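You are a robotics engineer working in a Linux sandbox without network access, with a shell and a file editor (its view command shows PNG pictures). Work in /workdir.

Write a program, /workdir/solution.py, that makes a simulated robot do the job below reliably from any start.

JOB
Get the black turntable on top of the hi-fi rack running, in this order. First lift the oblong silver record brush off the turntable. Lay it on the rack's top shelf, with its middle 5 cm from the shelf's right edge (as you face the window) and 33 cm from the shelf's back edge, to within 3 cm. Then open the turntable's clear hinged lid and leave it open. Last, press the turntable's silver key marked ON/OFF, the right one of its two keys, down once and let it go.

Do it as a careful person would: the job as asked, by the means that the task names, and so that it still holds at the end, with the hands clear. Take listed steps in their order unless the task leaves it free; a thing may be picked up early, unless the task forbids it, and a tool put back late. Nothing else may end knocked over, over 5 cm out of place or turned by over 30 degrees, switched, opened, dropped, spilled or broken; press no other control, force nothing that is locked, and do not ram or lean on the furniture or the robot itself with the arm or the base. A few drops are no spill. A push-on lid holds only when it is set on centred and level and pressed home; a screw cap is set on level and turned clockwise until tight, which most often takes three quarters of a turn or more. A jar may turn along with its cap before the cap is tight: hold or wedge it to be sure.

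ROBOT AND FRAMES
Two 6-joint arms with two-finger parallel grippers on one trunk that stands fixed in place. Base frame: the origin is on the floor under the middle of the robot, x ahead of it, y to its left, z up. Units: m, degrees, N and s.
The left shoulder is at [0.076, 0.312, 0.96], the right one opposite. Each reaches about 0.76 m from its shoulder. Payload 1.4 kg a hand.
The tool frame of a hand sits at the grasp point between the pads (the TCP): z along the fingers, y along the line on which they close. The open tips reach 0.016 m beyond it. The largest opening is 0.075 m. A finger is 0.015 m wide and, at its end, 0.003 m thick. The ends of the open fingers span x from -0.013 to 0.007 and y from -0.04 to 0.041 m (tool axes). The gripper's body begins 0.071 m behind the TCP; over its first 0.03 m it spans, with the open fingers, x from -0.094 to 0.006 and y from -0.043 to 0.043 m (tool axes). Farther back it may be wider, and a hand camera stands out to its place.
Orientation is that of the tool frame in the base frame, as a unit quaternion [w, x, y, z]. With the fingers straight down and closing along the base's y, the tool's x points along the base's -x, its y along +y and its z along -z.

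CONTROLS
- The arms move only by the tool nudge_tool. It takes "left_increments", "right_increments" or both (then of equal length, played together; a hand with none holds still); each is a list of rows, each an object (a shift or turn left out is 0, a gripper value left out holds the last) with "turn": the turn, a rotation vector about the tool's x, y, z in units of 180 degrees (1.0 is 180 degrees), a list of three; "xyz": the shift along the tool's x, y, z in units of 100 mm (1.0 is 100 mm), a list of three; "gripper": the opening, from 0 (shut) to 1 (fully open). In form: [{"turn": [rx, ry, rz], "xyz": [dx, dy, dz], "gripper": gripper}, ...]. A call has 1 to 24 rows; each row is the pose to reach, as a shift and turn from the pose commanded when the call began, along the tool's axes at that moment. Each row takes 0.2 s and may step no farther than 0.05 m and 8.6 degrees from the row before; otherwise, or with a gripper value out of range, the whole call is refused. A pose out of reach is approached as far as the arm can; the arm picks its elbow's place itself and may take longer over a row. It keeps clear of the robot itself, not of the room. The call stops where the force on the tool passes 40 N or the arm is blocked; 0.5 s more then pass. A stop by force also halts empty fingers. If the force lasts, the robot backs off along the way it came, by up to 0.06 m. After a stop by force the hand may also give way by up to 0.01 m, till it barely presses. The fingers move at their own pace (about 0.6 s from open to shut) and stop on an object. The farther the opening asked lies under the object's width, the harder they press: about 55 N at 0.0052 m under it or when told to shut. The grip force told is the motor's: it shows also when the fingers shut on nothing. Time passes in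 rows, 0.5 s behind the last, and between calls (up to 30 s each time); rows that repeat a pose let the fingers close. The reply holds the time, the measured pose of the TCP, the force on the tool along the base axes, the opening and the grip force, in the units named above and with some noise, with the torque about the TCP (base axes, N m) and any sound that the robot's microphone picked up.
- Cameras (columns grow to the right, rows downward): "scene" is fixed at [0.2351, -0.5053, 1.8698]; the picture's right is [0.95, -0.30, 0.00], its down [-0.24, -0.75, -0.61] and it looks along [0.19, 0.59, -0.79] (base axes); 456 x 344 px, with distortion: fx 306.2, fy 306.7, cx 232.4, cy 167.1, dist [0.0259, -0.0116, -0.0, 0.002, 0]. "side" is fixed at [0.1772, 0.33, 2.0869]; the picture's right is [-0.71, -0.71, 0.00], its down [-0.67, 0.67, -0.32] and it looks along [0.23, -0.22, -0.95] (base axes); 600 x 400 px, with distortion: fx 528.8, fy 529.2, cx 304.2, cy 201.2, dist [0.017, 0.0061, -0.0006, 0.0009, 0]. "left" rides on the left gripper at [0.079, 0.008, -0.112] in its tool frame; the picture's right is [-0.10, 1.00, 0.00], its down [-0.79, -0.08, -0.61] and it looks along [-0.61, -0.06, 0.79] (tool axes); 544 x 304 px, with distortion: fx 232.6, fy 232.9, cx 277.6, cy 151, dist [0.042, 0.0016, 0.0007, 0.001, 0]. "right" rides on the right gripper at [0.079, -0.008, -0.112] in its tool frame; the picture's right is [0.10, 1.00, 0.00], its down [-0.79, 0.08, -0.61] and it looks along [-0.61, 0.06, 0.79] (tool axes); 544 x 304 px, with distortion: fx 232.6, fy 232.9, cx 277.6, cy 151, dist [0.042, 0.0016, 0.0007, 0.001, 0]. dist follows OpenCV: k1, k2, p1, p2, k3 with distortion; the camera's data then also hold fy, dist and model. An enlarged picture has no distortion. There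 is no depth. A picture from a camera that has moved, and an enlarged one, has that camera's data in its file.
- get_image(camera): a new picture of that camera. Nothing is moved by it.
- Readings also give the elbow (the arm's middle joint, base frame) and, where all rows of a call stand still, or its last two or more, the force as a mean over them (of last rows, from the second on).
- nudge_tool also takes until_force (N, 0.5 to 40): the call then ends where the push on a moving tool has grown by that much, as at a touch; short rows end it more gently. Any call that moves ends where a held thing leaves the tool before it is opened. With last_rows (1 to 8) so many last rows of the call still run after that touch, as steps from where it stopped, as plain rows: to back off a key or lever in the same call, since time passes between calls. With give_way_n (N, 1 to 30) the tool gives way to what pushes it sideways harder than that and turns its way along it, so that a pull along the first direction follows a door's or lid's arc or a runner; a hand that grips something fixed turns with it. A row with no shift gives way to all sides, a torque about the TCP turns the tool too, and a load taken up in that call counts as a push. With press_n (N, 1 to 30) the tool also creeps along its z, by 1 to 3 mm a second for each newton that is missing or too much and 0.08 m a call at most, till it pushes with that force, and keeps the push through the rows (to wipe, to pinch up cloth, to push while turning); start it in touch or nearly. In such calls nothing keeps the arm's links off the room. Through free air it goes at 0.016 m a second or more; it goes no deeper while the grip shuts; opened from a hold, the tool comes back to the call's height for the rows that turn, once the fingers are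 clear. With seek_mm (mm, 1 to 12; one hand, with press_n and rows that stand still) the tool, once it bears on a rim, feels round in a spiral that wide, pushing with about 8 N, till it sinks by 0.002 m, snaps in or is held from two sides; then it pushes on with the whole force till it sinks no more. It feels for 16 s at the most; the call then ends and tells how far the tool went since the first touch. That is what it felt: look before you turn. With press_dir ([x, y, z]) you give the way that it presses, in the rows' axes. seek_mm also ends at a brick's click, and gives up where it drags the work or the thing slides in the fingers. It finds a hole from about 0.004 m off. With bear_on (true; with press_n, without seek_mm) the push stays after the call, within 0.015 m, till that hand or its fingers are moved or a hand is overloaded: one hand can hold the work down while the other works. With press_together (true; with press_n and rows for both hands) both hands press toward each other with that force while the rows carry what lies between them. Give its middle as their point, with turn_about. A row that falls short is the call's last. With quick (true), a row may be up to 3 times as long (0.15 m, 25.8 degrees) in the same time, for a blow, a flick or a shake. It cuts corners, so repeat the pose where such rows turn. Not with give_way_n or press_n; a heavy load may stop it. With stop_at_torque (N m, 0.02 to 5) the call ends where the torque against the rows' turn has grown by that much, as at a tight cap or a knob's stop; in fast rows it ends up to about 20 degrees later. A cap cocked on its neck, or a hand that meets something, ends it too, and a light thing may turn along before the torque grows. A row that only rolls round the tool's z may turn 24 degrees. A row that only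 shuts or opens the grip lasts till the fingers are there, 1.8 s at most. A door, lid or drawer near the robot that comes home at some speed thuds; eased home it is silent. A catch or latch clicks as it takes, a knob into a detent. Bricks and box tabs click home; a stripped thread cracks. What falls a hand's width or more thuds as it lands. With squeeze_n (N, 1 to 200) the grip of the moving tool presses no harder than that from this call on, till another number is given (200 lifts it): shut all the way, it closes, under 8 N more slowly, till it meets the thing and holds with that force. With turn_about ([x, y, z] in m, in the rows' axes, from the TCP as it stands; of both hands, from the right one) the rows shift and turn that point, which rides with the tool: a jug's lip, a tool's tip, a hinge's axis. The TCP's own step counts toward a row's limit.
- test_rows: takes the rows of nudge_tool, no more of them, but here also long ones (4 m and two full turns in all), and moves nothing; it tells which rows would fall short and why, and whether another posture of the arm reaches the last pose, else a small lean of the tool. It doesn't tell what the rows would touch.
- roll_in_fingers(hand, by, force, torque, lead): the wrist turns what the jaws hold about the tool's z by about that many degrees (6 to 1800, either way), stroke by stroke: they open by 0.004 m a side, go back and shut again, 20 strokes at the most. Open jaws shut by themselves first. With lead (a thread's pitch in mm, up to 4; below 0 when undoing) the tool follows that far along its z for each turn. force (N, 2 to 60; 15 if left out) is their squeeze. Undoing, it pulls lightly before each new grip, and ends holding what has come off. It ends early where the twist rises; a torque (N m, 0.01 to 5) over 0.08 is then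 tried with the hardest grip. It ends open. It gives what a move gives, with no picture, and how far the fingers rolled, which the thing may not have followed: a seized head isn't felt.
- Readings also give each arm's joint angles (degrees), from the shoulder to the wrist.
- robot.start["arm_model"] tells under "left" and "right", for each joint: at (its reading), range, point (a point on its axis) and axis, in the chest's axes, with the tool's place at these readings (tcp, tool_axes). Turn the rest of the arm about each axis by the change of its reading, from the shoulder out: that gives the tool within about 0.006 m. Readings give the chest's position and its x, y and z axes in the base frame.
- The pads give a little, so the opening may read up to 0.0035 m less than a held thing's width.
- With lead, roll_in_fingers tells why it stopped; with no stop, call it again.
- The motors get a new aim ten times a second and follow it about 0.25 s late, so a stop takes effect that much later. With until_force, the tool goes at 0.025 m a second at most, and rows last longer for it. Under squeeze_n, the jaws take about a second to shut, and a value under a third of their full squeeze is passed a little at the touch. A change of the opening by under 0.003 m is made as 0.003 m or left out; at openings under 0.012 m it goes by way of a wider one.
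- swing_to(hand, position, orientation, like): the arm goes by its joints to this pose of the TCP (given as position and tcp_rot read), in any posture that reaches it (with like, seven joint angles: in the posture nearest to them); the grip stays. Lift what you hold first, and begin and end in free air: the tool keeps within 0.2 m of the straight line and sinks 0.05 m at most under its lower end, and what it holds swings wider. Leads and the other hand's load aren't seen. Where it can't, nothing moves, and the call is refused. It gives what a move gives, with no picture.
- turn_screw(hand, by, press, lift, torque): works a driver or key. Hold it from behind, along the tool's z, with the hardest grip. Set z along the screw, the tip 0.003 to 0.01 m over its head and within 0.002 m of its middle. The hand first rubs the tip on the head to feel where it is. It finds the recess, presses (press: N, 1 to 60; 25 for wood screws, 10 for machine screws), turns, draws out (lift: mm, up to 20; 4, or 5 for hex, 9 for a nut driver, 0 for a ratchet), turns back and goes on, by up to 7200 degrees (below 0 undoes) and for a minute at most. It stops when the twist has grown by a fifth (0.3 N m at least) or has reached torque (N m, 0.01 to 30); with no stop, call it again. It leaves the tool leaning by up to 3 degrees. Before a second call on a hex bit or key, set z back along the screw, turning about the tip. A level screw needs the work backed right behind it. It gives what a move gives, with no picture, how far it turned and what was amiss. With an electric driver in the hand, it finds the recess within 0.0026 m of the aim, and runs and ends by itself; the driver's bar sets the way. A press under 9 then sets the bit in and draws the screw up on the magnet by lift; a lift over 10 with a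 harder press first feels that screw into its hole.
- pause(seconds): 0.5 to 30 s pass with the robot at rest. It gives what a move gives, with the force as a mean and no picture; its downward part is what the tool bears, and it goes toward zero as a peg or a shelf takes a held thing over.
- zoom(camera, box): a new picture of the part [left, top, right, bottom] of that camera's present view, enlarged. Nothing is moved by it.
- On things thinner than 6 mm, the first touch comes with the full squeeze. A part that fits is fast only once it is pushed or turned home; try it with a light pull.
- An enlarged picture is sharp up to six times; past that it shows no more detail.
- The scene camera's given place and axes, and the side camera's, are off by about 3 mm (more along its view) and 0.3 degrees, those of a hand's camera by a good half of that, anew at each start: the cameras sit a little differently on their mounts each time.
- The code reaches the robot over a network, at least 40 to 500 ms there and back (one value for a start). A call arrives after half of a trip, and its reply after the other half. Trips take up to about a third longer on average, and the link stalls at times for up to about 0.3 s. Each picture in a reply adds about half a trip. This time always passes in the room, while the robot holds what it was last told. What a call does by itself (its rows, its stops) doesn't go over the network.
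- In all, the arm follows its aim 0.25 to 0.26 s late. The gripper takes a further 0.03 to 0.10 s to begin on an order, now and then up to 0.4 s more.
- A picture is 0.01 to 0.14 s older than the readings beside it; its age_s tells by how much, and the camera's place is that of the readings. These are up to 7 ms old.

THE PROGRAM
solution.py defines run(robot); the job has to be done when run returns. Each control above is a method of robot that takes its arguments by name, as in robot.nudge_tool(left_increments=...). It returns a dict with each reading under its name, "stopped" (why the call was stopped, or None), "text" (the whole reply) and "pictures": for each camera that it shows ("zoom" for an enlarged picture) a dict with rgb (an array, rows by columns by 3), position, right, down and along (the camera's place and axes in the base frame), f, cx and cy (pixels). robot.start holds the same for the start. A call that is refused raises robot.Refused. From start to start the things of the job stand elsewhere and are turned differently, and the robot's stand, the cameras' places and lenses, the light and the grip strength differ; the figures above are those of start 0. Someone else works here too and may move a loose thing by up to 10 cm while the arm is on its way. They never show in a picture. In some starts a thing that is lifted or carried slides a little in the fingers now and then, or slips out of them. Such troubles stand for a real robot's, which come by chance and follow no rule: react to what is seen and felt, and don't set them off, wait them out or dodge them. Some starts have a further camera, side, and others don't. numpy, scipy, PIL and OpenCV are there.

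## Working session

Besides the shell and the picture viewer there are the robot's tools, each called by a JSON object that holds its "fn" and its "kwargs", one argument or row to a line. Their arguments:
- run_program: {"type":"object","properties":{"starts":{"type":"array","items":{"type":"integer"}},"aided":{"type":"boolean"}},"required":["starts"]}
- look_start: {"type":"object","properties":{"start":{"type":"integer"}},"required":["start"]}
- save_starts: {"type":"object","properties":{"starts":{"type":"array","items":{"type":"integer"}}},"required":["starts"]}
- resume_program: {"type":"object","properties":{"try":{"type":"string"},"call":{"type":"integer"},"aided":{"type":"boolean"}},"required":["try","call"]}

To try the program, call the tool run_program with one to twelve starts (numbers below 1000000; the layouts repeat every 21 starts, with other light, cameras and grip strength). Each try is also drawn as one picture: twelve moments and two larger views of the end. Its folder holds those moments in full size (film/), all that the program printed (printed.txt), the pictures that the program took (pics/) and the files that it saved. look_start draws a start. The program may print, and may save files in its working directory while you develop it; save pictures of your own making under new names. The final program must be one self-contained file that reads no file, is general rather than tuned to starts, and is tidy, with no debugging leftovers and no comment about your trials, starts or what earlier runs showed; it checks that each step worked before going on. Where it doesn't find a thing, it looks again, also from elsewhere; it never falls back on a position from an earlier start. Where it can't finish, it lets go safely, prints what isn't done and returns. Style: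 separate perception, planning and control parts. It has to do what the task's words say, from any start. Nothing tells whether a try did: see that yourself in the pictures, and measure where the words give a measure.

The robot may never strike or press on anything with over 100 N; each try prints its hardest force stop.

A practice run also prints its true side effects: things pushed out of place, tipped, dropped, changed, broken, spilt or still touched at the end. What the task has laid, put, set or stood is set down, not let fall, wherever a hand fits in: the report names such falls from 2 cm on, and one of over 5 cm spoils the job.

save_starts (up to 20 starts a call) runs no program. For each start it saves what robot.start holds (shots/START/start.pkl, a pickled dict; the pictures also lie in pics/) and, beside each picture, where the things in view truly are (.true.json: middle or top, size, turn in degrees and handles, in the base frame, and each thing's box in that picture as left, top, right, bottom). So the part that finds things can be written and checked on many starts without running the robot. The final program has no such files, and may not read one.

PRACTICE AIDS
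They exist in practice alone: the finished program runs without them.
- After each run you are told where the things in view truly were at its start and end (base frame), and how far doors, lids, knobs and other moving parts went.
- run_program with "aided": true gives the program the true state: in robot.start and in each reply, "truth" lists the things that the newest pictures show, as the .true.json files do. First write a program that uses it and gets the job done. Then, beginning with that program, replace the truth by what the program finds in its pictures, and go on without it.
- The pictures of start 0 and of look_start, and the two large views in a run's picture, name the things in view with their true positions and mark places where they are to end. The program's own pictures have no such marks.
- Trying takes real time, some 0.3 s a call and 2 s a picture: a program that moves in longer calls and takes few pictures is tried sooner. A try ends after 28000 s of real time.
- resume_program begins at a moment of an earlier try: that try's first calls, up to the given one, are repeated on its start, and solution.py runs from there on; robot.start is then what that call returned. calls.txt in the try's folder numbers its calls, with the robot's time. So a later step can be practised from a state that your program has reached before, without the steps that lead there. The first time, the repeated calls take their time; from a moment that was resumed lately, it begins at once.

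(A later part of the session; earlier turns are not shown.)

{"fn": "run_program", "kwargs": {
  "starts": [2016,2017,2018,2019,2020,2021,2022,2023,2024,2025,2026]
}}

```text
start 2016: the program ran to its end; ended at 202 s after 144 calls; force stops 0; side effects: none; picture: runs/022_start2016/film.png
truly, at the start (base frame, m): carbon record brush middle [0.485, 0.108, 1.062], turned 0.0 degrees; turntable lid middle [0.571, 0.254, 1.028], turned to -0.0 degrees (shut 0.0, open 75.0); black turntable start key middle [0.415, 0.089, 0.98], slid to -0.0 (shut 0.0, open 0.002); brass weight middle [0.415, 0.436, 0.986], turned -90.0 degrees; fir cone middle [0.451, -0.478, 0.967], turned -96.0 degrees; stylus box lid middle [0.459, 0.537, 0.916], turned to -0.0 degrees (shut 0.0, open 105.0); stylus box middle [0.46, 0.537, 0.899], turned -90.0 degrees; fir cone middle [0.399, -0.605, 0.965], turned 76.0 degrees; right speaker grille middle [0.373, -0.549, 0.639], turned -102.0 degrees; black turntable speed key middle [0.415, 0.129, 0.98], slid to -0.0 (shut 0.0, open 0.002); red ornament middle [0.4, 0.001, 0.649], turned -90.0 degrees; right loudspeaker middle [0.491, -0.574, 0.638], turned -102.0 degrees; record middle [0.59, 0.304, 0.995], turned -90.0 degrees; black turntable platter middle [0.59, 0.304, 0.981], turned to -0.0 degrees (shut 0.0, open 360.0); disc player power key middle [0.398, 0.435, 0.675], slid to -0.0 (shut 0.0, open 0.002); disc player next key middle [0.398, 0.066, 0.701], slid to -0.0 (shut 0.0, open 0.002)
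truly, at the end (base frame, m): carbon record brush middle [0.47, -0.046, 0.904], turned 10.0 degrees; turntable lid middle [0.763, 0.254, 1.188], turned to 74.6 degrees (shut 0.0, open 75.0); black turntable start key middle [0.415, 0.089, 0.98], slid to -0.0 (shut 0.0, open 0.002); fir cone middle [0.451, -0.478, 0.967], turned -96.0 degrees; brass weight middle [0.415, 0.436, 0.986], turned -90.0 degrees; fir cone middle [0.399, -0.605, 0.965], turned 76.0 degrees; stylus box lid middle [0.459, 0.537, 0.916], turned to -0.0 degrees (shut 0.0, open 105.0); stylus box middle [0.46, 0.537, 0.899], turned -90.0 degrees; black turntable speed key middle [0.415, 0.129, 0.98], slid to -0.0 (shut 0.0, open 0.002)
truly, parts that move: turntable lid turns from 0 (shut) to 75 (open) degrees: -0 at the start, -0 to 74.6 on the way, 74.6 at the end; black turntable start key slides from 0 (shut) to 2 (open) mm: -0 at the start, -0 to 2 on the way, -0 at the end; stylus box lid turns from 0 (shut) to 105 (open) degrees: -0 at the start, -0 to -0 on the way, -0 at the end; black turntable speed key slides from 0 (shut) to 2 (open) mm: -0 at the start, -0 to -0 on the way, -0 at the end; black turntable platter turns from 0 (shut) to 360 (open) degrees: -0 at the start, -0 to 769.8 on the way, 769.8 at the end; disc player power key slides from 0 (shut) to 2 (open) mm: -0 at the start, -0 to -0 on the way, -0 at the end; disc player next key slides from 0 (shut) to 2 (open) mm: -0 at the start, -0 to -0 on the way, -0 at the end; disc player back key slides from 0 (shut) to 2 (open) mm: -0 at the start, -0 to -0 on the way, -0 at the end
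Done: the brush lies on the shelf, the lid is open and the turntable runs.

start 2017: the program ran to its end; ended at 242 s after 140 calls; force stops 0; side effects: none; picture: runs/022_start2017/film.png
truly, at the start (base frame, m): carbon record brush middle [0.547, 0.091, 1.062], turned 0.0 degrees; turntable lid middle [0.571, 0.254, 1.028], turned to -0.0 degrees (shut 0.0, open 75.0); black turntable start key middle [0.415, 0.089, 0.98], slid to -0.0 (shut 0.0, open 0.002); brass weight middle [0.415, 0.436, 0.986], turned -90.0 degrees; fir cone middle [0.451, -0.478, 0.967], turned -96.0 degrees; stylus box lid middle [0.459, 0.537, 0.916], turned to -0.0 degrees (shut 0.0, open 105.0); stylus box middle [0.46, 0.537, 0.899], turned -90.0 degrees; fir cone middle [0.399, -0.605, 0.965], turned 76.0 degrees; right speaker grille middle [0.373, -0.549, 0.639], turned -102.0 degrees; black turntable speed key middle [0.415, 0.129, 0.98], slid to -0.0 (shut 0.0, open 0.002); right loudspeaker middle [0.491, -0.574, 0.638], turned -102.0 degrees; red ornament middle [0.4, 0.001, 0.649], turned -90.0 degrees; record middle [0.59, 0.304, 0.995], turned -90.0 degrees; black turntable platter middle [0.59, 0.304, 0.981], turned to -0.0 degrees (shut 0.0, open 360.0); disc player power key middle [0.398, 0.435, 0.675], slid to -0.0 (shut 0.0, open 0.002); disc tray middle [0.491, 0.375, 0.726], slid to 0.0 (shut 0.0, open 0.15)
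truly, at the end (base frame, m): carbon record brush middle [0.476, -0.041, 0.904], turned 14.0 degrees; turntable lid middle [0.76, 0.254, 1.188], turned to 73.6 degrees (shut 0.0, open 75.0); black turntable start key middle [0.415, 0.089, 0.98], slid to -0.0 (shut 0.0, open 0.002); fir cone middle [0.399, -0.605, 0.965], turned 76.0 degrees; fir cone middle [0.451, -0.478, 0.967], turned -96.0 degrees; brass weight middle [0.415, 0.436, 0.986], turned -90.0 degrees; stylus box lid middle [0.459, 0.537, 0.916], turned to -0.0 degrees (shut 0.0, open 105.0); stylus box middle [0.46, 0.537, 0.899], turned -90.0 degrees; right speaker grille middle [0.373, -0.549, 0.639], turned -102.0 degrees
truly, parts that move: turntable lid turns from 0 (shut) to 75 (open) degrees: -0 at the start, -0 to 73.6 on the way, 73.6 at the end; black turntable start key slides from 0 (shut) to 2 (open) mm: -0 at the start, -0 to 2 on the way, -0 at the end; stylus box lid turns from 0 (shut) to 105 (open) degrees: -0 at the start, -0 to -0 on the way, -0 at the end; black turntable speed key slides from 0 (shut) to 2 (open) mm: -0 at the start, -0 to -0 on the way, -0 at the end; black turntable platter turns from 0 (shut) to 360 (open) degrees: -0 at the start, -0 to 873.8 on the way, 873.8 at the end; disc player power key slides from 0 (shut) to 2 (open) mm: -0 at the start, -0 to -0 on the way, -0 at the end; disc tray slides from 0 (shut) to 150 (open) mm: 0 at the start, 0 to 0 on the way, 0 at the end; disc player next key slides from 0 (shut) to 2 (open) mm: -0 at the start, -0 to -0 on the way, -0 at the end
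Done: the brush lies on the shelf, the lid is open and the turntable runs.

start 2018: the program ran to its end; ended at 231 s after 165 calls; force stops 0; side effects: none; picture: runs/022_start2018/film.png
truly, at the start (base frame, m): carbon record brush middle [0.628, 0.131, 1.062], turned 0.0 degrees; turntable lid middle [0.621, 0.204, 1.028], turned to -0.0 degrees (shut 0.0, open 75.0); black turntable start key middle [0.465, 0.039, 0.98], slid to -0.0 (shut 0.0, open 0.002); brass weight middle [0.465, 0.386, 0.986], turned -90.0 degrees; fir cone middle [0.501, -0.528, 0.967], turned -96.0 degrees; stylus box lid middle [0.509, 0.487, 0.916], turned to -0.0 degrees (shut 0.0, open 105.0); stylus box middle [0.51, 0.487, 0.899], turned -90.0 degrees; red ornament middle [0.45, -0.049, 0.649], turned -90.0 degrees; disc player next key middle [0.448, 0.016, 0.701], slid to -0.0 (shut 0.0, open 0.002); fir cone middle [0.449, -0.655, 0.965], turned 76.0 degrees; right speaker grille middle [0.423, -0.599, 0.639], turned -102.0 degrees; black turntable speed key middle [0.465, 0.079, 0.98], slid to -0.0 (shut 0.0, open 0.002); disc player back key middle [0.448, 0.052, 0.701], slid to -0.0 (shut 0.0, open 0.002); disc player power key middle [0.448, 0.385, 0.675], slid to -0.0 (shut 0.0, open 0.002); disc player stop key middle [0.448, 0.092, 0.701], slid to -0.0 (shut 0.0, open 0.002); right loudspeaker middle [0.541, -0.624, 0.638], turned -102.0 degrees
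truly, at the end (base frame, m): carbon record brush middle [0.531, -0.096, 0.904], turned 18.0 degrees; turntable lid middle [0.807, 0.204, 1.188], turned to 73.0 degrees (shut 0.0, open 75.0); black turntable start key middle [0.465, 0.039, 0.98], slid to -0.0 (shut 0.0, open 0.002); fir cone middle [0.501, -0.528, 0.967], turned -96.0 degrees; brass weight middle [0.465, 0.386, 0.986], turned -90.0 degrees; stylus box lid middle [0.509, 0.487, 0.916], turned to -0.0 degrees (shut 0.0, open 105.0); stylus box middle [0.51, 0.487, 0.899], turned -90.0 degrees; fir cone middle [0.449, -0.655, 0.965], turned 76.0 degrees; black turntable speed key middle [0.465, 0.079, 0.98], slid to -0.0 (shut 0.0, open 0.002)
truly, parts that move: turntable lid turns from 0 (shut) to 75 (open) degrees: -0 at the start, -0 to 73 on the way, 73 at the end; black turntable start key slides from 0 (shut) to 2 (open) mm: -0 at the start, -0 to 2 on the way, -0 at the end; stylus box lid turns from 0 (shut) to 105 (open) degrees: -0 at the start, -0 to -0 on the way, -0 at the end; disc player next key slides from 0 (shut) to 2 (open) mm: -0 at the start, -0 to -0 on the way, -0 at the end; black turntable speed key slides from 0 (shut) to 2 (open) mm: -0 at the start, -0 to -0 on the way, -0 at the end; disc player back key slides from 0 (shut) to 2 (open) mm: -0 at the start, -0 to -0 on the way, -0 at the end; disc player power key slides from 0 (shut) to 2 (open) mm: -0 at the start, -0 to -0 on the way, -0 at the end; disc player stop key slides from 0 (shut) to 2 (open) mm: -0 at the start, -0 to -0 on the way, -0 at the end
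the left arm stopped: stopped in row 4 (left hand): the held thing left the tool; the commanded pose is now the measured one
Done: the brush lies on the shelf, the lid is open and the turntable runs.

start 2019: the program ran to its end; ended at 243 s after 144 calls; force stops 0; side effects: none; picture: runs/022_start2019/film.png
truly, at the start (base frame, m): carbon record brush middle [0.509, -0.01, 1.062], turned 0.0 degrees; turntable lid middle [0.621, 0.204, 1.028], turned to -0.0 degrees (shut 0.0, open 75.0); black turntable start key middle [0.465, 0.039, 0.98], slid to -0.0 (shut 0.0, open 0.002); brass weight middle [0.465, 0.386, 0.986], turned -90.0 degrees; fir cone middle [0.501, -0.528, 0.967], turned -96.0 degrees; stylus box lid middle [0.509, 0.487, 0.916], turned to -0.0 degrees (shut 0.0, open 105.0); stylus box middle [0.51, 0.487, 0.899], turned -90.0 degrees; red ornament middle [0.45, -0.049, 0.649], turned -90.0 degrees; disc player next key middle [0.448, 0.016, 0.701], slid to -0.0 (shut 0.0, open 0.002); right speaker grille middle [0.423, -0.599, 0.639], turned -102.0 degrees; black turntable speed key middle [0.465, 0.079, 0.98], slid to -0.0 (shut 0.0, open 0.002); disc player back key middle [0.448, 0.052, 0.701], slid to -0.0 (shut 0.0, open 0.002); disc player power key middle [0.448, 0.385, 0.675], slid to -0.0 (shut 0.0, open 0.002); disc player stop key middle [0.448, 0.092, 0.701], slid to -0.0 (shut 0.0, open 0.002); right loudspeaker middle [0.541, -0.624, 0.638], turned -102.0 degrees; black turntable cue lever middle [0.682, 0.024, 0.985], turned to -0.0 degrees (shut 0.0, open 50.0)
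truly, at the end (base frame, m): carbon record brush middle [0.529, -0.091, 0.904], turned 23.0 degrees; turntable lid middle [0.807, 0.204, 1.188], turned to 72.8 degrees (shut 0.0, open 75.0); black turntable start key middle [0.465, 0.039, 0.98], slid to -0.0 (shut 0.0, open 0.002); fir cone middle [0.501, -0.528, 0.967], turned -96.0 degrees; brass weight middle [0.465, 0.386, 0.986], turned -90.0 degrees; fir cone middle [0.449, -0.655, 0.965], turned 76.0 degrees; stylus box lid middle [0.509, 0.487, 0.916], turned to -0.0 degrees (shut 0.0, open 105.0)
truly, parts that move: turntable lid turns from 0 (shut) to 75 (open) degrees: -0 at the start, -0 to 72.8 on the way, 72.8 at the end; black turntable start key slides from 0 (shut) to 2 (open) mm: -0 at the start, -0 to 2 on the way, -0 at the end; stylus box lid turns from 0 (shut) to 105 (open) degrees: -0 at the start, -0 to -0 on the way, -0 at the end; disc player next key slides from 0 (shut) to 2 (open) mm: -0 at the start, -0 to -0 on the way, -0 at the end; black turntable speed key slides from 0 (shut) to 2 (open) mm: -0 at the start, -0 to -0 on the way, -0 at the end; disc player back key slides from 0 (shut) to 2 (open) mm: -0 at the start, -0 to -0 on the way, -0 at the end; disc player power key slides from 0 (shut) to 2 (open) mm: -0 at the start, -0 to -0 on the way, -0 at the end; disc player stop key slides from 0 (shut) to 2 (open) mm: -0 at the start, -0 to -0 on the way, -0 at the end
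Done: the brush lies on the shelf, the lid is open and the turntable runs.

start 2020: the program ran to its end; ended at 190 s after 129 calls; force stops 0; side effects: none; picture: runs/022_start2020/film.png
truly, at the start (base frame, m): carbon record brush middle [0.481, 0.09, 1.062], turned 0.0 degrees; turntable lid middle [0.571, 0.254, 1.028], turned to -0.0 degrees (shut 0.0, open 75.0); black turntable start key middle [0.415, 0.089, 0.98], slid to -0.0 (shut 0.0, open 0.002); brass weight middle [0.415, 0.436, 0.986], turned -90.0 degrees; fir cone middle [0.451, -0.478, 0.967], turned -96.0 degrees; stylus box lid middle [0.459, 0.537, 0.916], turned to -0.0 degrees (shut 0.0, open 105.0); stylus box middle [0.46, 0.537, 0.899], turned -90.0 degrees; fir cone middle [0.399, -0.605, 0.965], turned 76.0 degrees; right speaker grille middle [0.373, -0.549, 0.639], turned -102.0 degrees; black turntable speed key middle [0.415, 0.129, 0.98], slid to -0.0 (shut 0.0, open 0.002); right loudspeaker middle [0.491, -0.574, 0.638], turned -102.0 degrees; red ornament middle [0.4, 0.001, 0.649], turned -90.0 degrees; record middle [0.59, 0.304, 0.995], turned -90.0 degrees; black turntable platter middle [0.59, 0.304, 0.981], turned to -0.0 degrees (shut 0.0, open 360.0); disc player power key middle [0.398, 0.435, 0.675], slid to -0.0 (shut 0.0, open 0.002); disc player next key middle [0.398, 0.066, 0.701], slid to -0.0 (shut 0.0, open 0.002)
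truly, at the end (base frame, m): carbon record brush middle [0.466, -0.047, 0.904], turned 14.0 degrees; turntable lid middle [0.763, 0.254, 1.188], turned to 74.7 degrees (shut 0.0, open 75.0); black turntable start key middle [0.415, 0.089, 0.98], slid to -0.0 (shut 0.0, open 0.002); fir cone middle [0.399, -0.605, 0.965], turned 76.0 degrees; fir cone middle [0.451, -0.478, 0.967], turned -96.0 degrees; brass weight middle [0.415, 0.436, 0.986], turned -90.0 degrees; stylus box lid middle [0.459, 0.537, 0.916], turned to -0.0 degrees (shut 0.0, open 105.0); right speaker grille middle [0.373, -0.549, 0.639], turned -102.0 degrees
truly, parts that move: turntable lid turns from 0 (shut) to 75 (open) degrees: -0 at the start, -0 to 74.7 on the way, 74.7 at the end; black turntable start key slides from 0 (shut) to 2 (open) mm: -0 at the start, -0 to 2 on the way, -0 at the end; stylus box lid turns from 0 (shut) to 105 (open) degrees: -0 at the start, -0 to -0 on the way, -0 at the end; black turntable speed key slides from 0 (shut) to 2 (open) mm: -0 at the start, -0 to -0 on the way, -0 at the end; black turntable platter turns from 0 (shut) to 360 (open) degrees: -0 at the start, -0 to 935.8 on the way, 935.8 at the end; disc player power key slides from 0 (shut) to 2 (open) mm: -0 at the start, -0 to -0 on the way, -0 at the end; disc player next key slides from 0 (shut) to 2 (open) mm: -0 at the start, -0 to -0 on the way, -0 at the end; disc player back key slides from 0 (shut) to 2 (open) mm: -0 at the start, -0 to -0 on the way, -0 at the end
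Done: the brush lies on the shelf, the lid is open and the turntable runs.

start 2021: the program ran to its end; ended at 172 s after 132 calls; force stops 0; side effects: none; picture: runs/022_start2021/film.png
truly, at the start (base frame, m): carbon record brush middle [0.508, 0.135, 1.062], turned 0.0 degrees; turntable lid middle [0.571, 0.254, 1.028], turned to -0.0 degrees (shut 0.0, open 75.0); black turntable start key middle [0.415, 0.089, 0.98], slid to -0.0 (shut 0.0, open 0.002); brass weight middle [0.415, 0.436, 0.986], turned -90.0 degrees; fir cone middle [0.451, -0.478, 0.967], turned -96.0 degrees; stylus box lid middle [0.459, 0.537, 0.916], turned to -0.0 degrees (shut 0.0, open 105.0); stylus box middle [0.46, 0.537, 0.899], turned -90.0 degrees; right speaker grille middle [0.373, -0.549, 0.639], turned -102.0 degrees; right loudspeaker middle [0.491, -0.574, 0.638], turned -102.0 degrees; red ornament middle [0.4, 0.001, 0.649], turned -90.0 degrees; black turntable speed key middle [0.415, 0.129, 0.98], slid to -0.0 (shut 0.0, open 0.002); record middle [0.59, 0.304, 0.995], turned -90.0 degrees; black turntable platter middle [0.59, 0.304, 0.981], turned to -0.0 degrees (shut 0.0, open 360.0); disc player power key middle [0.398, 0.435, 0.675], slid to -0.0 (shut 0.0, open 0.002); disc player next key middle [0.398, 0.066, 0.701], slid to -0.0 (shut 0.0, open 0.002); disc tray middle [0.491, 0.375, 0.726], slid to 0.0 (shut 0.0, open 0.15)
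truly, at the end (base frame, m): carbon record brush middle [0.475, -0.053, 0.904], turned 14.0 degrees; turntable lid middle [0.749, 0.254, 1.187], turned to 70.8 degrees (shut 0.0, open 75.0); black turntable start key middle [0.415, 0.089, 0.98], slid to -0.0 (shut 0.0, open 0.002); fir cone middle [0.451, -0.478, 0.967], turned -96.0 degrees; brass weight middle [0.415, 0.436, 0.986], turned -90.0 degrees; fir cone middle [0.399, -0.605, 0.965], turned 76.0 degrees; stylus box lid middle [0.459, 0.537, 0.916], turned to -0.0 degrees (shut 0.0, open 105.0); stylus box middle [0.46, 0.537, 0.899], turned -90.0 degrees; black turntable speed key middle [0.415, 0.129, 0.98], slid to -0.0 (shut 0.0, open 0.002)
truly, parts that move: turntable lid turns from 0 (shut) to 75 (open) degrees: -0 at the start, -0 to 70.8 on the way, 70.8 at the end; black turntable start key slides from 0 (shut) to 2 (open) mm: -0 at the start, -0 to 2 on the way, -0 at the end; stylus box lid turns from 0 (shut) to 105 (open) degrees: -0 at the start, -0 to -0 on the way, -0 at the end; black turntable speed key slides from 0 (shut) to 2 (open) mm: -0 at the start, -0 to -0 on the way, -0 at the end; black turntable platter turns from 0 (shut) to 360 (open) degrees: -0 at the start, -0 to 793.8 on the way, 793.8 at the end; disc player power key slides from 0 (shut) to 2 (open) mm: -0 at the start, -0 to -0 on the way, -0 at the end; disc player next key slides from 0 (shut) to 2 (open) mm: -0 at the start, -0 to -0 on the way, -0 at the end; disc tray slides from 0 (shut) to 150 (open) mm: 0 at the start, 0 to 0 on the way, 0 at the end
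Done: the brush lies on the shelf, the lid is open and the turntable runs.

start 2022: the program ran to its end; ended at 204 s after 156 calls; force stops 0; side effects: none; picture: runs/022_start2022/film.png
truly, at the start (base frame, m): carbon record brush middle [0.563, 0.111, 1.062], turned 0.0 degrees; turntable lid middle [0.621, 0.204, 1.028], turned to -0.0 degrees (shut 0.0, open 75.0); black turntable start key middle [0.465, 0.039, 0.98], slid to -0.0 (shut 0.0, open 0.002); brass weight middle [0.465, 0.386, 0.986], turned -90.0 degrees; fir cone middle [0.501, -0.528, 0.967], turned -96.0 degrees; stylus box lid middle [0.509, 0.487, 0.916], turned to -0.0 degrees (shut 0.0, open 105.0); stylus box middle [0.51, 0.487, 0.899], turned -90.0 degrees; red ornament middle [0.45, -0.049, 0.649], turned -90.0 degrees; disc player next key middle [0.448, 0.016, 0.701], slid to -0.0 (shut 0.0, open 0.002); fir cone middle [0.449, -0.655, 0.965], turned 76.0 degrees; right speaker grille middle [0.423, -0.599, 0.639], turned -102.0 degrees; black turntable speed key middle [0.465, 0.079, 0.98], slid to -0.0 (shut 0.0, open 0.002); disc player back key middle [0.448, 0.052, 0.701], slid to -0.0 (shut 0.0, open 0.002); disc player power key middle [0.448, 0.385, 0.675], slid to -0.0 (shut 0.0, open 0.002); right loudspeaker middle [0.541, -0.624, 0.638], turned -102.0 degrees; disc player stop key middle [0.448, 0.092, 0.701], slid to -0.0 (shut 0.0, open 0.002)
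truly, at the end (base frame, m): carbon record brush middle [0.523, -0.095, 0.904], turned 23.0 degrees; turntable lid middle [0.794, 0.204, 1.186], turned to 69.2 degrees (shut 0.0, open 75.0); black turntable start key middle [0.465, 0.039, 0.98], slid to -0.0 (shut 0.0, open 0.002); fir cone middle [0.501, -0.528, 0.967], turned -96.0 degrees; brass weight middle [0.465, 0.386, 0.986], turned -90.0 degrees; stylus box lid middle [0.509, 0.487, 0.916], turned to -0.0 degrees (shut 0.0, open 105.0); fir cone middle [0.449, -0.655, 0.965], turned 76.0 degrees; black turntable speed key middle [0.465, 0.079, 0.98], slid to -0.0 (shut 0.0, open 0.002)
truly, parts that move: turntable lid turns from 0 (shut) to 75 (open) degrees: -0 at the start, -0 to 69.2 on the way, 69.2 at the end; black turntable start key slides from 0 (shut) to 2 (open) mm: -0 at the start, -0 to 2 on the way, -0 at the end; stylus box lid turns from 0 (shut) to 105 (open) degrees: -0 at the start, -0 to -0 on the way, -0 at the end; disc player next key slides from 0 (shut) to 2 (open) mm: -0 at the start, -0 to -0 on the way, -0 at the end; black turntable speed key slides from 0 (shut) to 2 (open) mm: -0 at the start, -0 to -0 on the way, -0 at the end; disc player back key slides from 0 (shut) to 2 (open) mm: -0 at the start, -0 to -0 on the way, -0 at the end; disc player power key slides from 0 (shut) to 2 (open) mm: -0 at the start, -0 to -0 on the way, -0 at the end; disc player stop key slides from 0 (shut) to 2 (open) mm: -0 at the start, -0 to -0 on the way, -0 at the end
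Done: the brush lies on the shelf, the lid is open and the turntable runs.

start 2023: the program ran to its end; ended at 272 s after 174 calls; force stops 0; side effects: none; picture: runs/022_start2023/film.png
truly, at the start (base frame, m): carbon record brush middle [0.576, 0.058, 1.062], turned 0.0 degrees; turntable lid middle [0.621, 0.204, 1.028], turned to -0.0 degrees (shut 0.0, open 75.0); black turntable start key middle [0.465, 0.039, 0.98], slid to -0.0 (shut 0.0, open 0.002); brass weight middle [0.465, 0.386, 0.986], turned -90.0 degrees; fir cone middle [0.501, -0.528, 0.967], turned -96.0 degrees; stylus box lid middle [0.509, 0.487, 0.916], turned to -0.0 degrees (shut 0.0, open 105.0); stylus box middle [0.51, 0.487, 0.899], turned -90.0 degrees; red ornament middle [0.45, -0.049, 0.649], turned -90.0 degrees; disc player next key middle [0.448, 0.016, 0.701], slid to -0.0 (shut 0.0, open 0.002); fir cone middle [0.449, -0.655, 0.965], turned 76.0 degrees; right speaker grille middle [0.423, -0.599, 0.639], turned -102.0 degrees; black turntable speed key middle [0.465, 0.079, 0.98], slid to -0.0 (shut 0.0, open 0.002); disc player back key middle [0.448, 0.052, 0.701], slid to -0.0 (shut 0.0, open 0.002); disc player power key middle [0.448, 0.385, 0.675], slid to -0.0 (shut 0.0, open 0.002); right loudspeaker middle [0.541, -0.624, 0.638], turned -102.0 degrees; disc player stop key middle [0.448, 0.092, 0.701], slid to -0.0 (shut 0.0, open 0.002)
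truly, at the end (base frame, m): carbon record brush middle [0.519, -0.088, 0.904], turned 27.0 degrees; turntable lid middle [0.806, 0.204, 1.188], turned to 72.7 degrees (shut 0.0, open 75.0); black turntable start key middle [0.465, 0.039, 0.98], slid to -0.0 (shut 0.0, open 0.002); fir cone middle [0.501, -0.528, 0.967], turned -96.0 degrees; brass weight middle [0.465, 0.386, 0.986], turned -90.0 degrees; stylus box lid middle [0.509, 0.487, 0.916], turned to -0.0 degrees (shut 0.0, open 105.0); fir cone middle [0.449, -0.655, 0.965], turned 76.0 degrees; black turntable speed key middle [0.465, 0.079, 0.98], slid to -0.0 (shut 0.0, open 0.002)
truly, parts that move: turntable lid turns from 0 (shut) to 75 (open) degrees: -0 at the start, -0 to 72.7 on the way, 72.7 at the end; black turntable start key slides from 0 (shut) to 2 (open) mm: -0 at the start, -0 to 2 on the way, -0 at the end; stylus box lid turns from 0 (shut) to 105 (open) degrees: -0 at the start, -0 to -0 on the way, -0 at the end; disc player next key slides from 0 (shut) to 2 (open) mm: -0 at the start, -0 to -0 on the way, -0 at the end; black turntable speed key slides from 0 (shut) to 2 (open) mm: -0 at the start, -0 to -0 on the way, -0 at the end; disc player back key slides from 0 (shut) to 2 (open) mm: -0 at the start, -0 to -0 on the way, -0 at the end; disc player power key slides from 0 (shut) to 2 (open) mm: -0 at the start, -0 to -0 on the way, -0 at the end; disc player stop key slides from 0 (shut) to 2 (open) mm: -0 at the start, -0 to -0 on the way, -0 at the end
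Done: the brush lies on the shelf, the lid is open and the turntable runs.

start 2024: the program ran to its end; ended at 360 s after 260 calls; force stops 0; side effects: none; picture: runs/022_start2024/film.png
truly, at the start (base frame, m): carbon record brush middle [0.554, -0.119, 1.062], turned -45.0 degrees; turntable lid middle [0.654, -0.154, 1.028], turned to -0.0 degrees (shut 0.0, open 75.0); black turntable start key middle [0.427, -0.16, 0.98], slid to -0.0 (shut 0.0, open 0.002); red ornament middle [0.354, -0.211, 0.649], turned -135.0 degrees; black turntable cue lever middle [0.57, -0.324, 0.985], turned to -0.0 degrees (shut 0.0, open 50.0); black turntable speed key middle [0.455, -0.132, 0.98], slid to -0.0 (shut 0.0, open 0.002); fir cone middle [0.051, -0.587, 0.967], turned -141.0 degrees; brass weight middle [0.672, 0.086, 0.986], turned -135.0 degrees; black turntable arm tube middle [0.629, -0.341, 1.022], turned to -0.1 degrees (shut 0.0, open 14.0); black turntable tonearm middle [0.634, -0.346, 1.016], turned to -0.0 degrees (shut 0.0, open 51.0); fir cone middle [0.619, -0.004, 0.791], turned -131.0 degrees; disc player pause key middle [0.479, -0.083, 0.701], slid to -0.0 (shut 0.0, open 0.002); disc player open key middle [0.543, -0.02, 0.701], slid to -0.0 (shut 0.0, open 0.002); disc player play key middle [0.508, -0.055, 0.701], slid to -0.0 (shut 0.0, open 0.002); stylus box middle [0.776, 0.125, 0.899], turned -135.0 degrees; stylus box lid middle [0.775, 0.126, 0.916], turned to -0.0 degrees (shut 0.0, open 105.0)
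truly, at the end (base frame, m): carbon record brush middle [0.383, -0.291, 0.904], turned -19.0 degrees; turntable lid middle [0.686, -0.185, 1.116], turned to 27.8 degrees (shut 0.0, open 75.0); black turntable start key middle [0.427, -0.16, 0.98], slid to -0.0 (shut 0.0, open 0.002); fir cone middle [0.051, -0.587, 0.967], turned -141.0 degrees; fir cone middle [-0.075, -0.639, 0.965], turned 31.0 degrees; black turntable cue lever middle [0.57, -0.324, 0.985], turned to -0.0 degrees (shut 0.0, open 50.0); brass weight middle [0.672, 0.086, 0.986], turned -135.0 degrees; black turntable arm tube middle [0.629, -0.341, 1.022], turned to -0.1 degrees (shut 0.0, open 14.0); black turntable speed key middle [0.455, -0.132, 0.98], slid to -0.0 (shut 0.0, open 0.002); black turntable tonearm middle [0.634, -0.346, 1.016], turned to 0.0 degrees (shut 0.0, open 51.0)
truly, parts that move: turntable lid turns from 0 (shut) to 75 (open) degrees: -0 at the start, -0 to 27.8 on the way, 27.8 at the end; black turntable start key slides from 0 (shut) to 2 (open) mm: -0 at the start, -0 to -0 on the way, -0 at the end; black turntable cue lever turns from 0 (shut) to 50 (open) degrees: -0 at the start, -0 to -0 on the way, -0 at the end; black turntable speed key slides from 0 (shut) to 2 (open) mm: -0 at the start, -0 to -0 on the way, -0 at the end; black turntable arm tube turns from 0 (shut) to 14 (open) degrees: -0.1 at the start, -0.1 to -0.1 on the way, -0.1 at the end; black turntable tonearm turns from 0 (shut) to 51 (open) degrees: -0 at the start, -0 to -0 on the way, 0 at the end; disc player pause key slides from 0 (shut) to 2 (open) mm: -0 at the start, -0 to -0 on the way, -0 at the end; disc player open key slides from 0 (shut) to 2 (open) mm: -0 at the start,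 -0 to -0 on the way, -0 at the end
Stopped: the lid would not open fully. Not done: open the lid, check the brush, press the ON/OFF key, check the brush at the end.

start 2025: the program ran to its end; ended at 222 s after 152 calls; force stops 0; side effects: none; picture: runs/022_start2025/film.png
truly, at the start (base frame, m): carbon record brush middle [0.606, 0.144, 1.062], turned 0.0 degrees; turntable lid middle [0.621, 0.204, 1.028], turned to -0.0 degrees (shut 0.0, open 75.0); black turntable start key middle [0.465, 0.039, 0.98], slid to -0.0 (shut 0.0, open 0.002); brass weight middle [0.465, 0.386, 0.986], turned -90.0 degrees; fir cone middle [0.501, -0.528, 0.967], turned -96.0 degrees; stylus box lid middle [0.509, 0.487, 0.916], turned to -0.0 degrees (shut 0.0, open 105.0); stylus box middle [0.51, 0.487, 0.899], turned -90.0 degrees; red ornament middle [0.45, -0.049, 0.649], turned -90.0 degrees; disc player next key middle [0.448, 0.016, 0.701], slid to -0.0 (shut 0.0, open 0.002); right speaker grille middle [0.423, -0.599, 0.639], turned -102.0 degrees; black turntable speed key middle [0.465, 0.079, 0.98], slid to -0.0 (shut 0.0, open 0.002); disc player back key middle [0.448, 0.052, 0.701], slid to -0.0 (shut 0.0, open 0.002); disc player power key middle [0.448, 0.385, 0.675], slid to -0.0 (shut 0.0, open 0.002); right loudspeaker middle [0.541, -0.624, 0.638], turned -102.0 degrees; disc player stop key middle [0.448, 0.092, 0.701], slid to -0.0 (shut 0.0, open 0.002); black turntable cue lever middle [0.682, 0.024, 0.985], turned to -0.0 degrees (shut 0.0, open 50.0)
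truly, at the end (base frame, m): carbon record brush middle [0.531, -0.09, 0.904], turned 25.0 degrees; turntable lid middle [0.807, 0.204, 1.188], turned to 73.0 degrees (shut 0.0, open 75.0); black turntable start key middle [0.465, 0.039, 0.98], slid to -0.0 (shut 0.0, open 0.002); fir cone middle [0.501, -0.528, 0.967], turned -96.0 degrees; brass weight middle [0.465, 0.386, 0.986], turned -90.0 degrees; fir cone middle [0.449, -0.655, 0.965], turned 76.0 degrees; stylus box lid middle [0.509, 0.487, 0.916], turned to -0.0 degrees (shut 0.0, open 105.0); stylus box middle [0.51, 0.487, 0.899], turned -90.0 degrees
truly, parts that move: turntable lid turns from 0 (shut) to 75 (open) degrees: -0 at the start, -0 to 73 on the way, 73 at the end; black turntable start key slides from 0 (shut) to 2 (open) mm: -0 at the start, -0 to 2 on the way, -0 at the end; stylus box lid turns from 0 (shut) to 105 (open) degrees: -0 at the start, -0 to -0 on the way, -0 at the end; disc player next key slides from 0 (shut) to 2 (open) mm: -0 at the start, -0 to -0 on the way, -0 at the end; black turntable speed key slides from 0 (shut) to 2 (open) mm: -0 at the start, -0 to -0 on the way, -0 at the end; disc player back key slides from 0 (shut) to 2 (open) mm: -0 at the start, -0 to -0 on the way, -0 at the end; disc player power key slides from 0 (shut) to 2 (open) mm: -0 at the start, -0 to -0 on the way, -0 at the end; disc player stop key slides from 0 (shut) to 2 (open) mm: -0 at the start, -0 to -0 on the way, -0 at the end
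Done: the brush lies on the shelf, the lid is open and the turntable runs.

start 2026: the program ran to its end; ended at 276 s after 140 calls; force stops 0; side effects: none; picture: runs/022_start2026/film.png
truly, at the start (base frame, m): carbon record brush middle [0.558, 0.074, 1.062], turned 0.0 degrees; turntable lid middle [0.621, 0.204, 1.028], turned to -0.0 degrees (shut 0.0, open 75.0); black turntable start key middle [0.465, 0.039, 0.98], slid to -0.0 (shut 0.0, open 0.002); brass weight middle [0.465, 0.386, 0.986], turned -90.0 degrees; fir cone middle [0.501, -0.528, 0.967], turned -96.0 degrees; stylus box lid middle [0.509, 0.487, 0.916], turned to -0.0 degrees (shut 0.0, open 105.0); stylus box middle [0.51, 0.487, 0.899], turned -90.0 degrees; red ornament middle [0.45, -0.049, 0.649], turned -90.0 degrees; disc player next key middle [0.448, 0.016, 0.701], slid to -0.0 (shut 0.0, open 0.002); right speaker grille middle [0.423, -0.599, 0.639], turned -102.0 degrees; black turntable speed key middle [0.465, 0.079, 0.98], slid to -0.0 (shut 0.0, open 0.002); disc player back key middle [0.448, 0.052, 0.701], slid to -0.0 (shut 0.0, open 0.002); disc player power key middle [0.448, 0.385, 0.675], slid to -0.0 (shut 0.0, open 0.002); right loudspeaker middle [0.541, -0.624, 0.638], turned -102.0 degrees; disc player stop key middle [0.448, 0.092, 0.701], slid to -0.0 (shut 0.0, open 0.002); black turntable cue lever middle [0.682, 0.024, 0.985], turned to -0.0 degrees (shut 0.0, open 50.0)
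truly, at the end (base frame, m): carbon record brush middle [0.558, 0.074, 1.062], turned 0.0 degrees; turntable lid middle [0.621, 0.204, 1.028], turned to -0.0 degrees (shut 0.0, open 75.0); black turntable start key middle [0.465, 0.039, 0.98], slid to -0.0 (shut 0.0, open 0.002); fir cone middle [0.501, -0.528, 0.967], turned -96.0 degrees; brass weight middle [0.465, 0.386, 0.986], turned -90.0 degrees; stylus box lid middle [0.509, 0.487, 0.916], turned to -0.0 degrees (shut 0.0, open 105.0); fir cone middle [0.449, -0.655, 0.965], turned 76.0 degrees; stylus box middle [0.51, 0.487, 0.899], turned -90.0 degrees; disc player power key middle [0.448, 0.385, 0.675], slid to -0.0 (shut 0.0, open 0.002)
truly, parts that move: turntable lid turns from 0 (shut) to 75 (open) degrees: -0 at the start, -0 to -0 on the way, -0 at the end; black turntable start key slides from 0 (shut) to 2 (open) mm: -0 at the start, -0 to -0 on the way, -0 at the end; stylus box lid turns from 0 (shut) to 105 (open) degrees: -0 at the start, -0 to -0 on the way, -0 at the end; disc player next key slides from 0 (shut) to 2 (open) mm: -0 at the start, -0 to -0 on the way, -0 at the end; black turntable speed key slides from 0 (shut) to 2 (open) mm: -0 at the start, -0 to -0 on the way, -0 at the end; disc player back key slides from 0 (shut) to 2 (open) mm: -0 at the start, -0 to -0 on the way, -0 at the end; disc player power key slides from 0 (shut) to 2 (open) mm: -0 at the start, -0 to -0 on the way, -0 at the end; disc player stop key slides from 0 (shut) to 2 (open) mm: -0 at the start, -0 to -0 on the way, -0 at the end
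Stopped: the brush could not be laid in its place. Not done: lay the brush on the shelf, open the lid, check the brush, press the ON/OFF key, check the brush at the end.
```

```bash
cd /workdir && ls runs | tail -20 && wc -l src/*.py
```

```text
020_start1010
020_start1016
020_start1019
020_start1022
020_start1023
020_start1024
021_start1003
021_start1022
021_start1034
022_start2016
022_start2017
022_start2018
022_start2019
022_start2020
022_start2021
022_start2022
022_start2023
022_start2024
022_start2025
022_start2026
  208 src/1_model.py
  308 src/2_perception.py
  331 src/3_planning.py
  507 src/4_control.py
 1354 total
```

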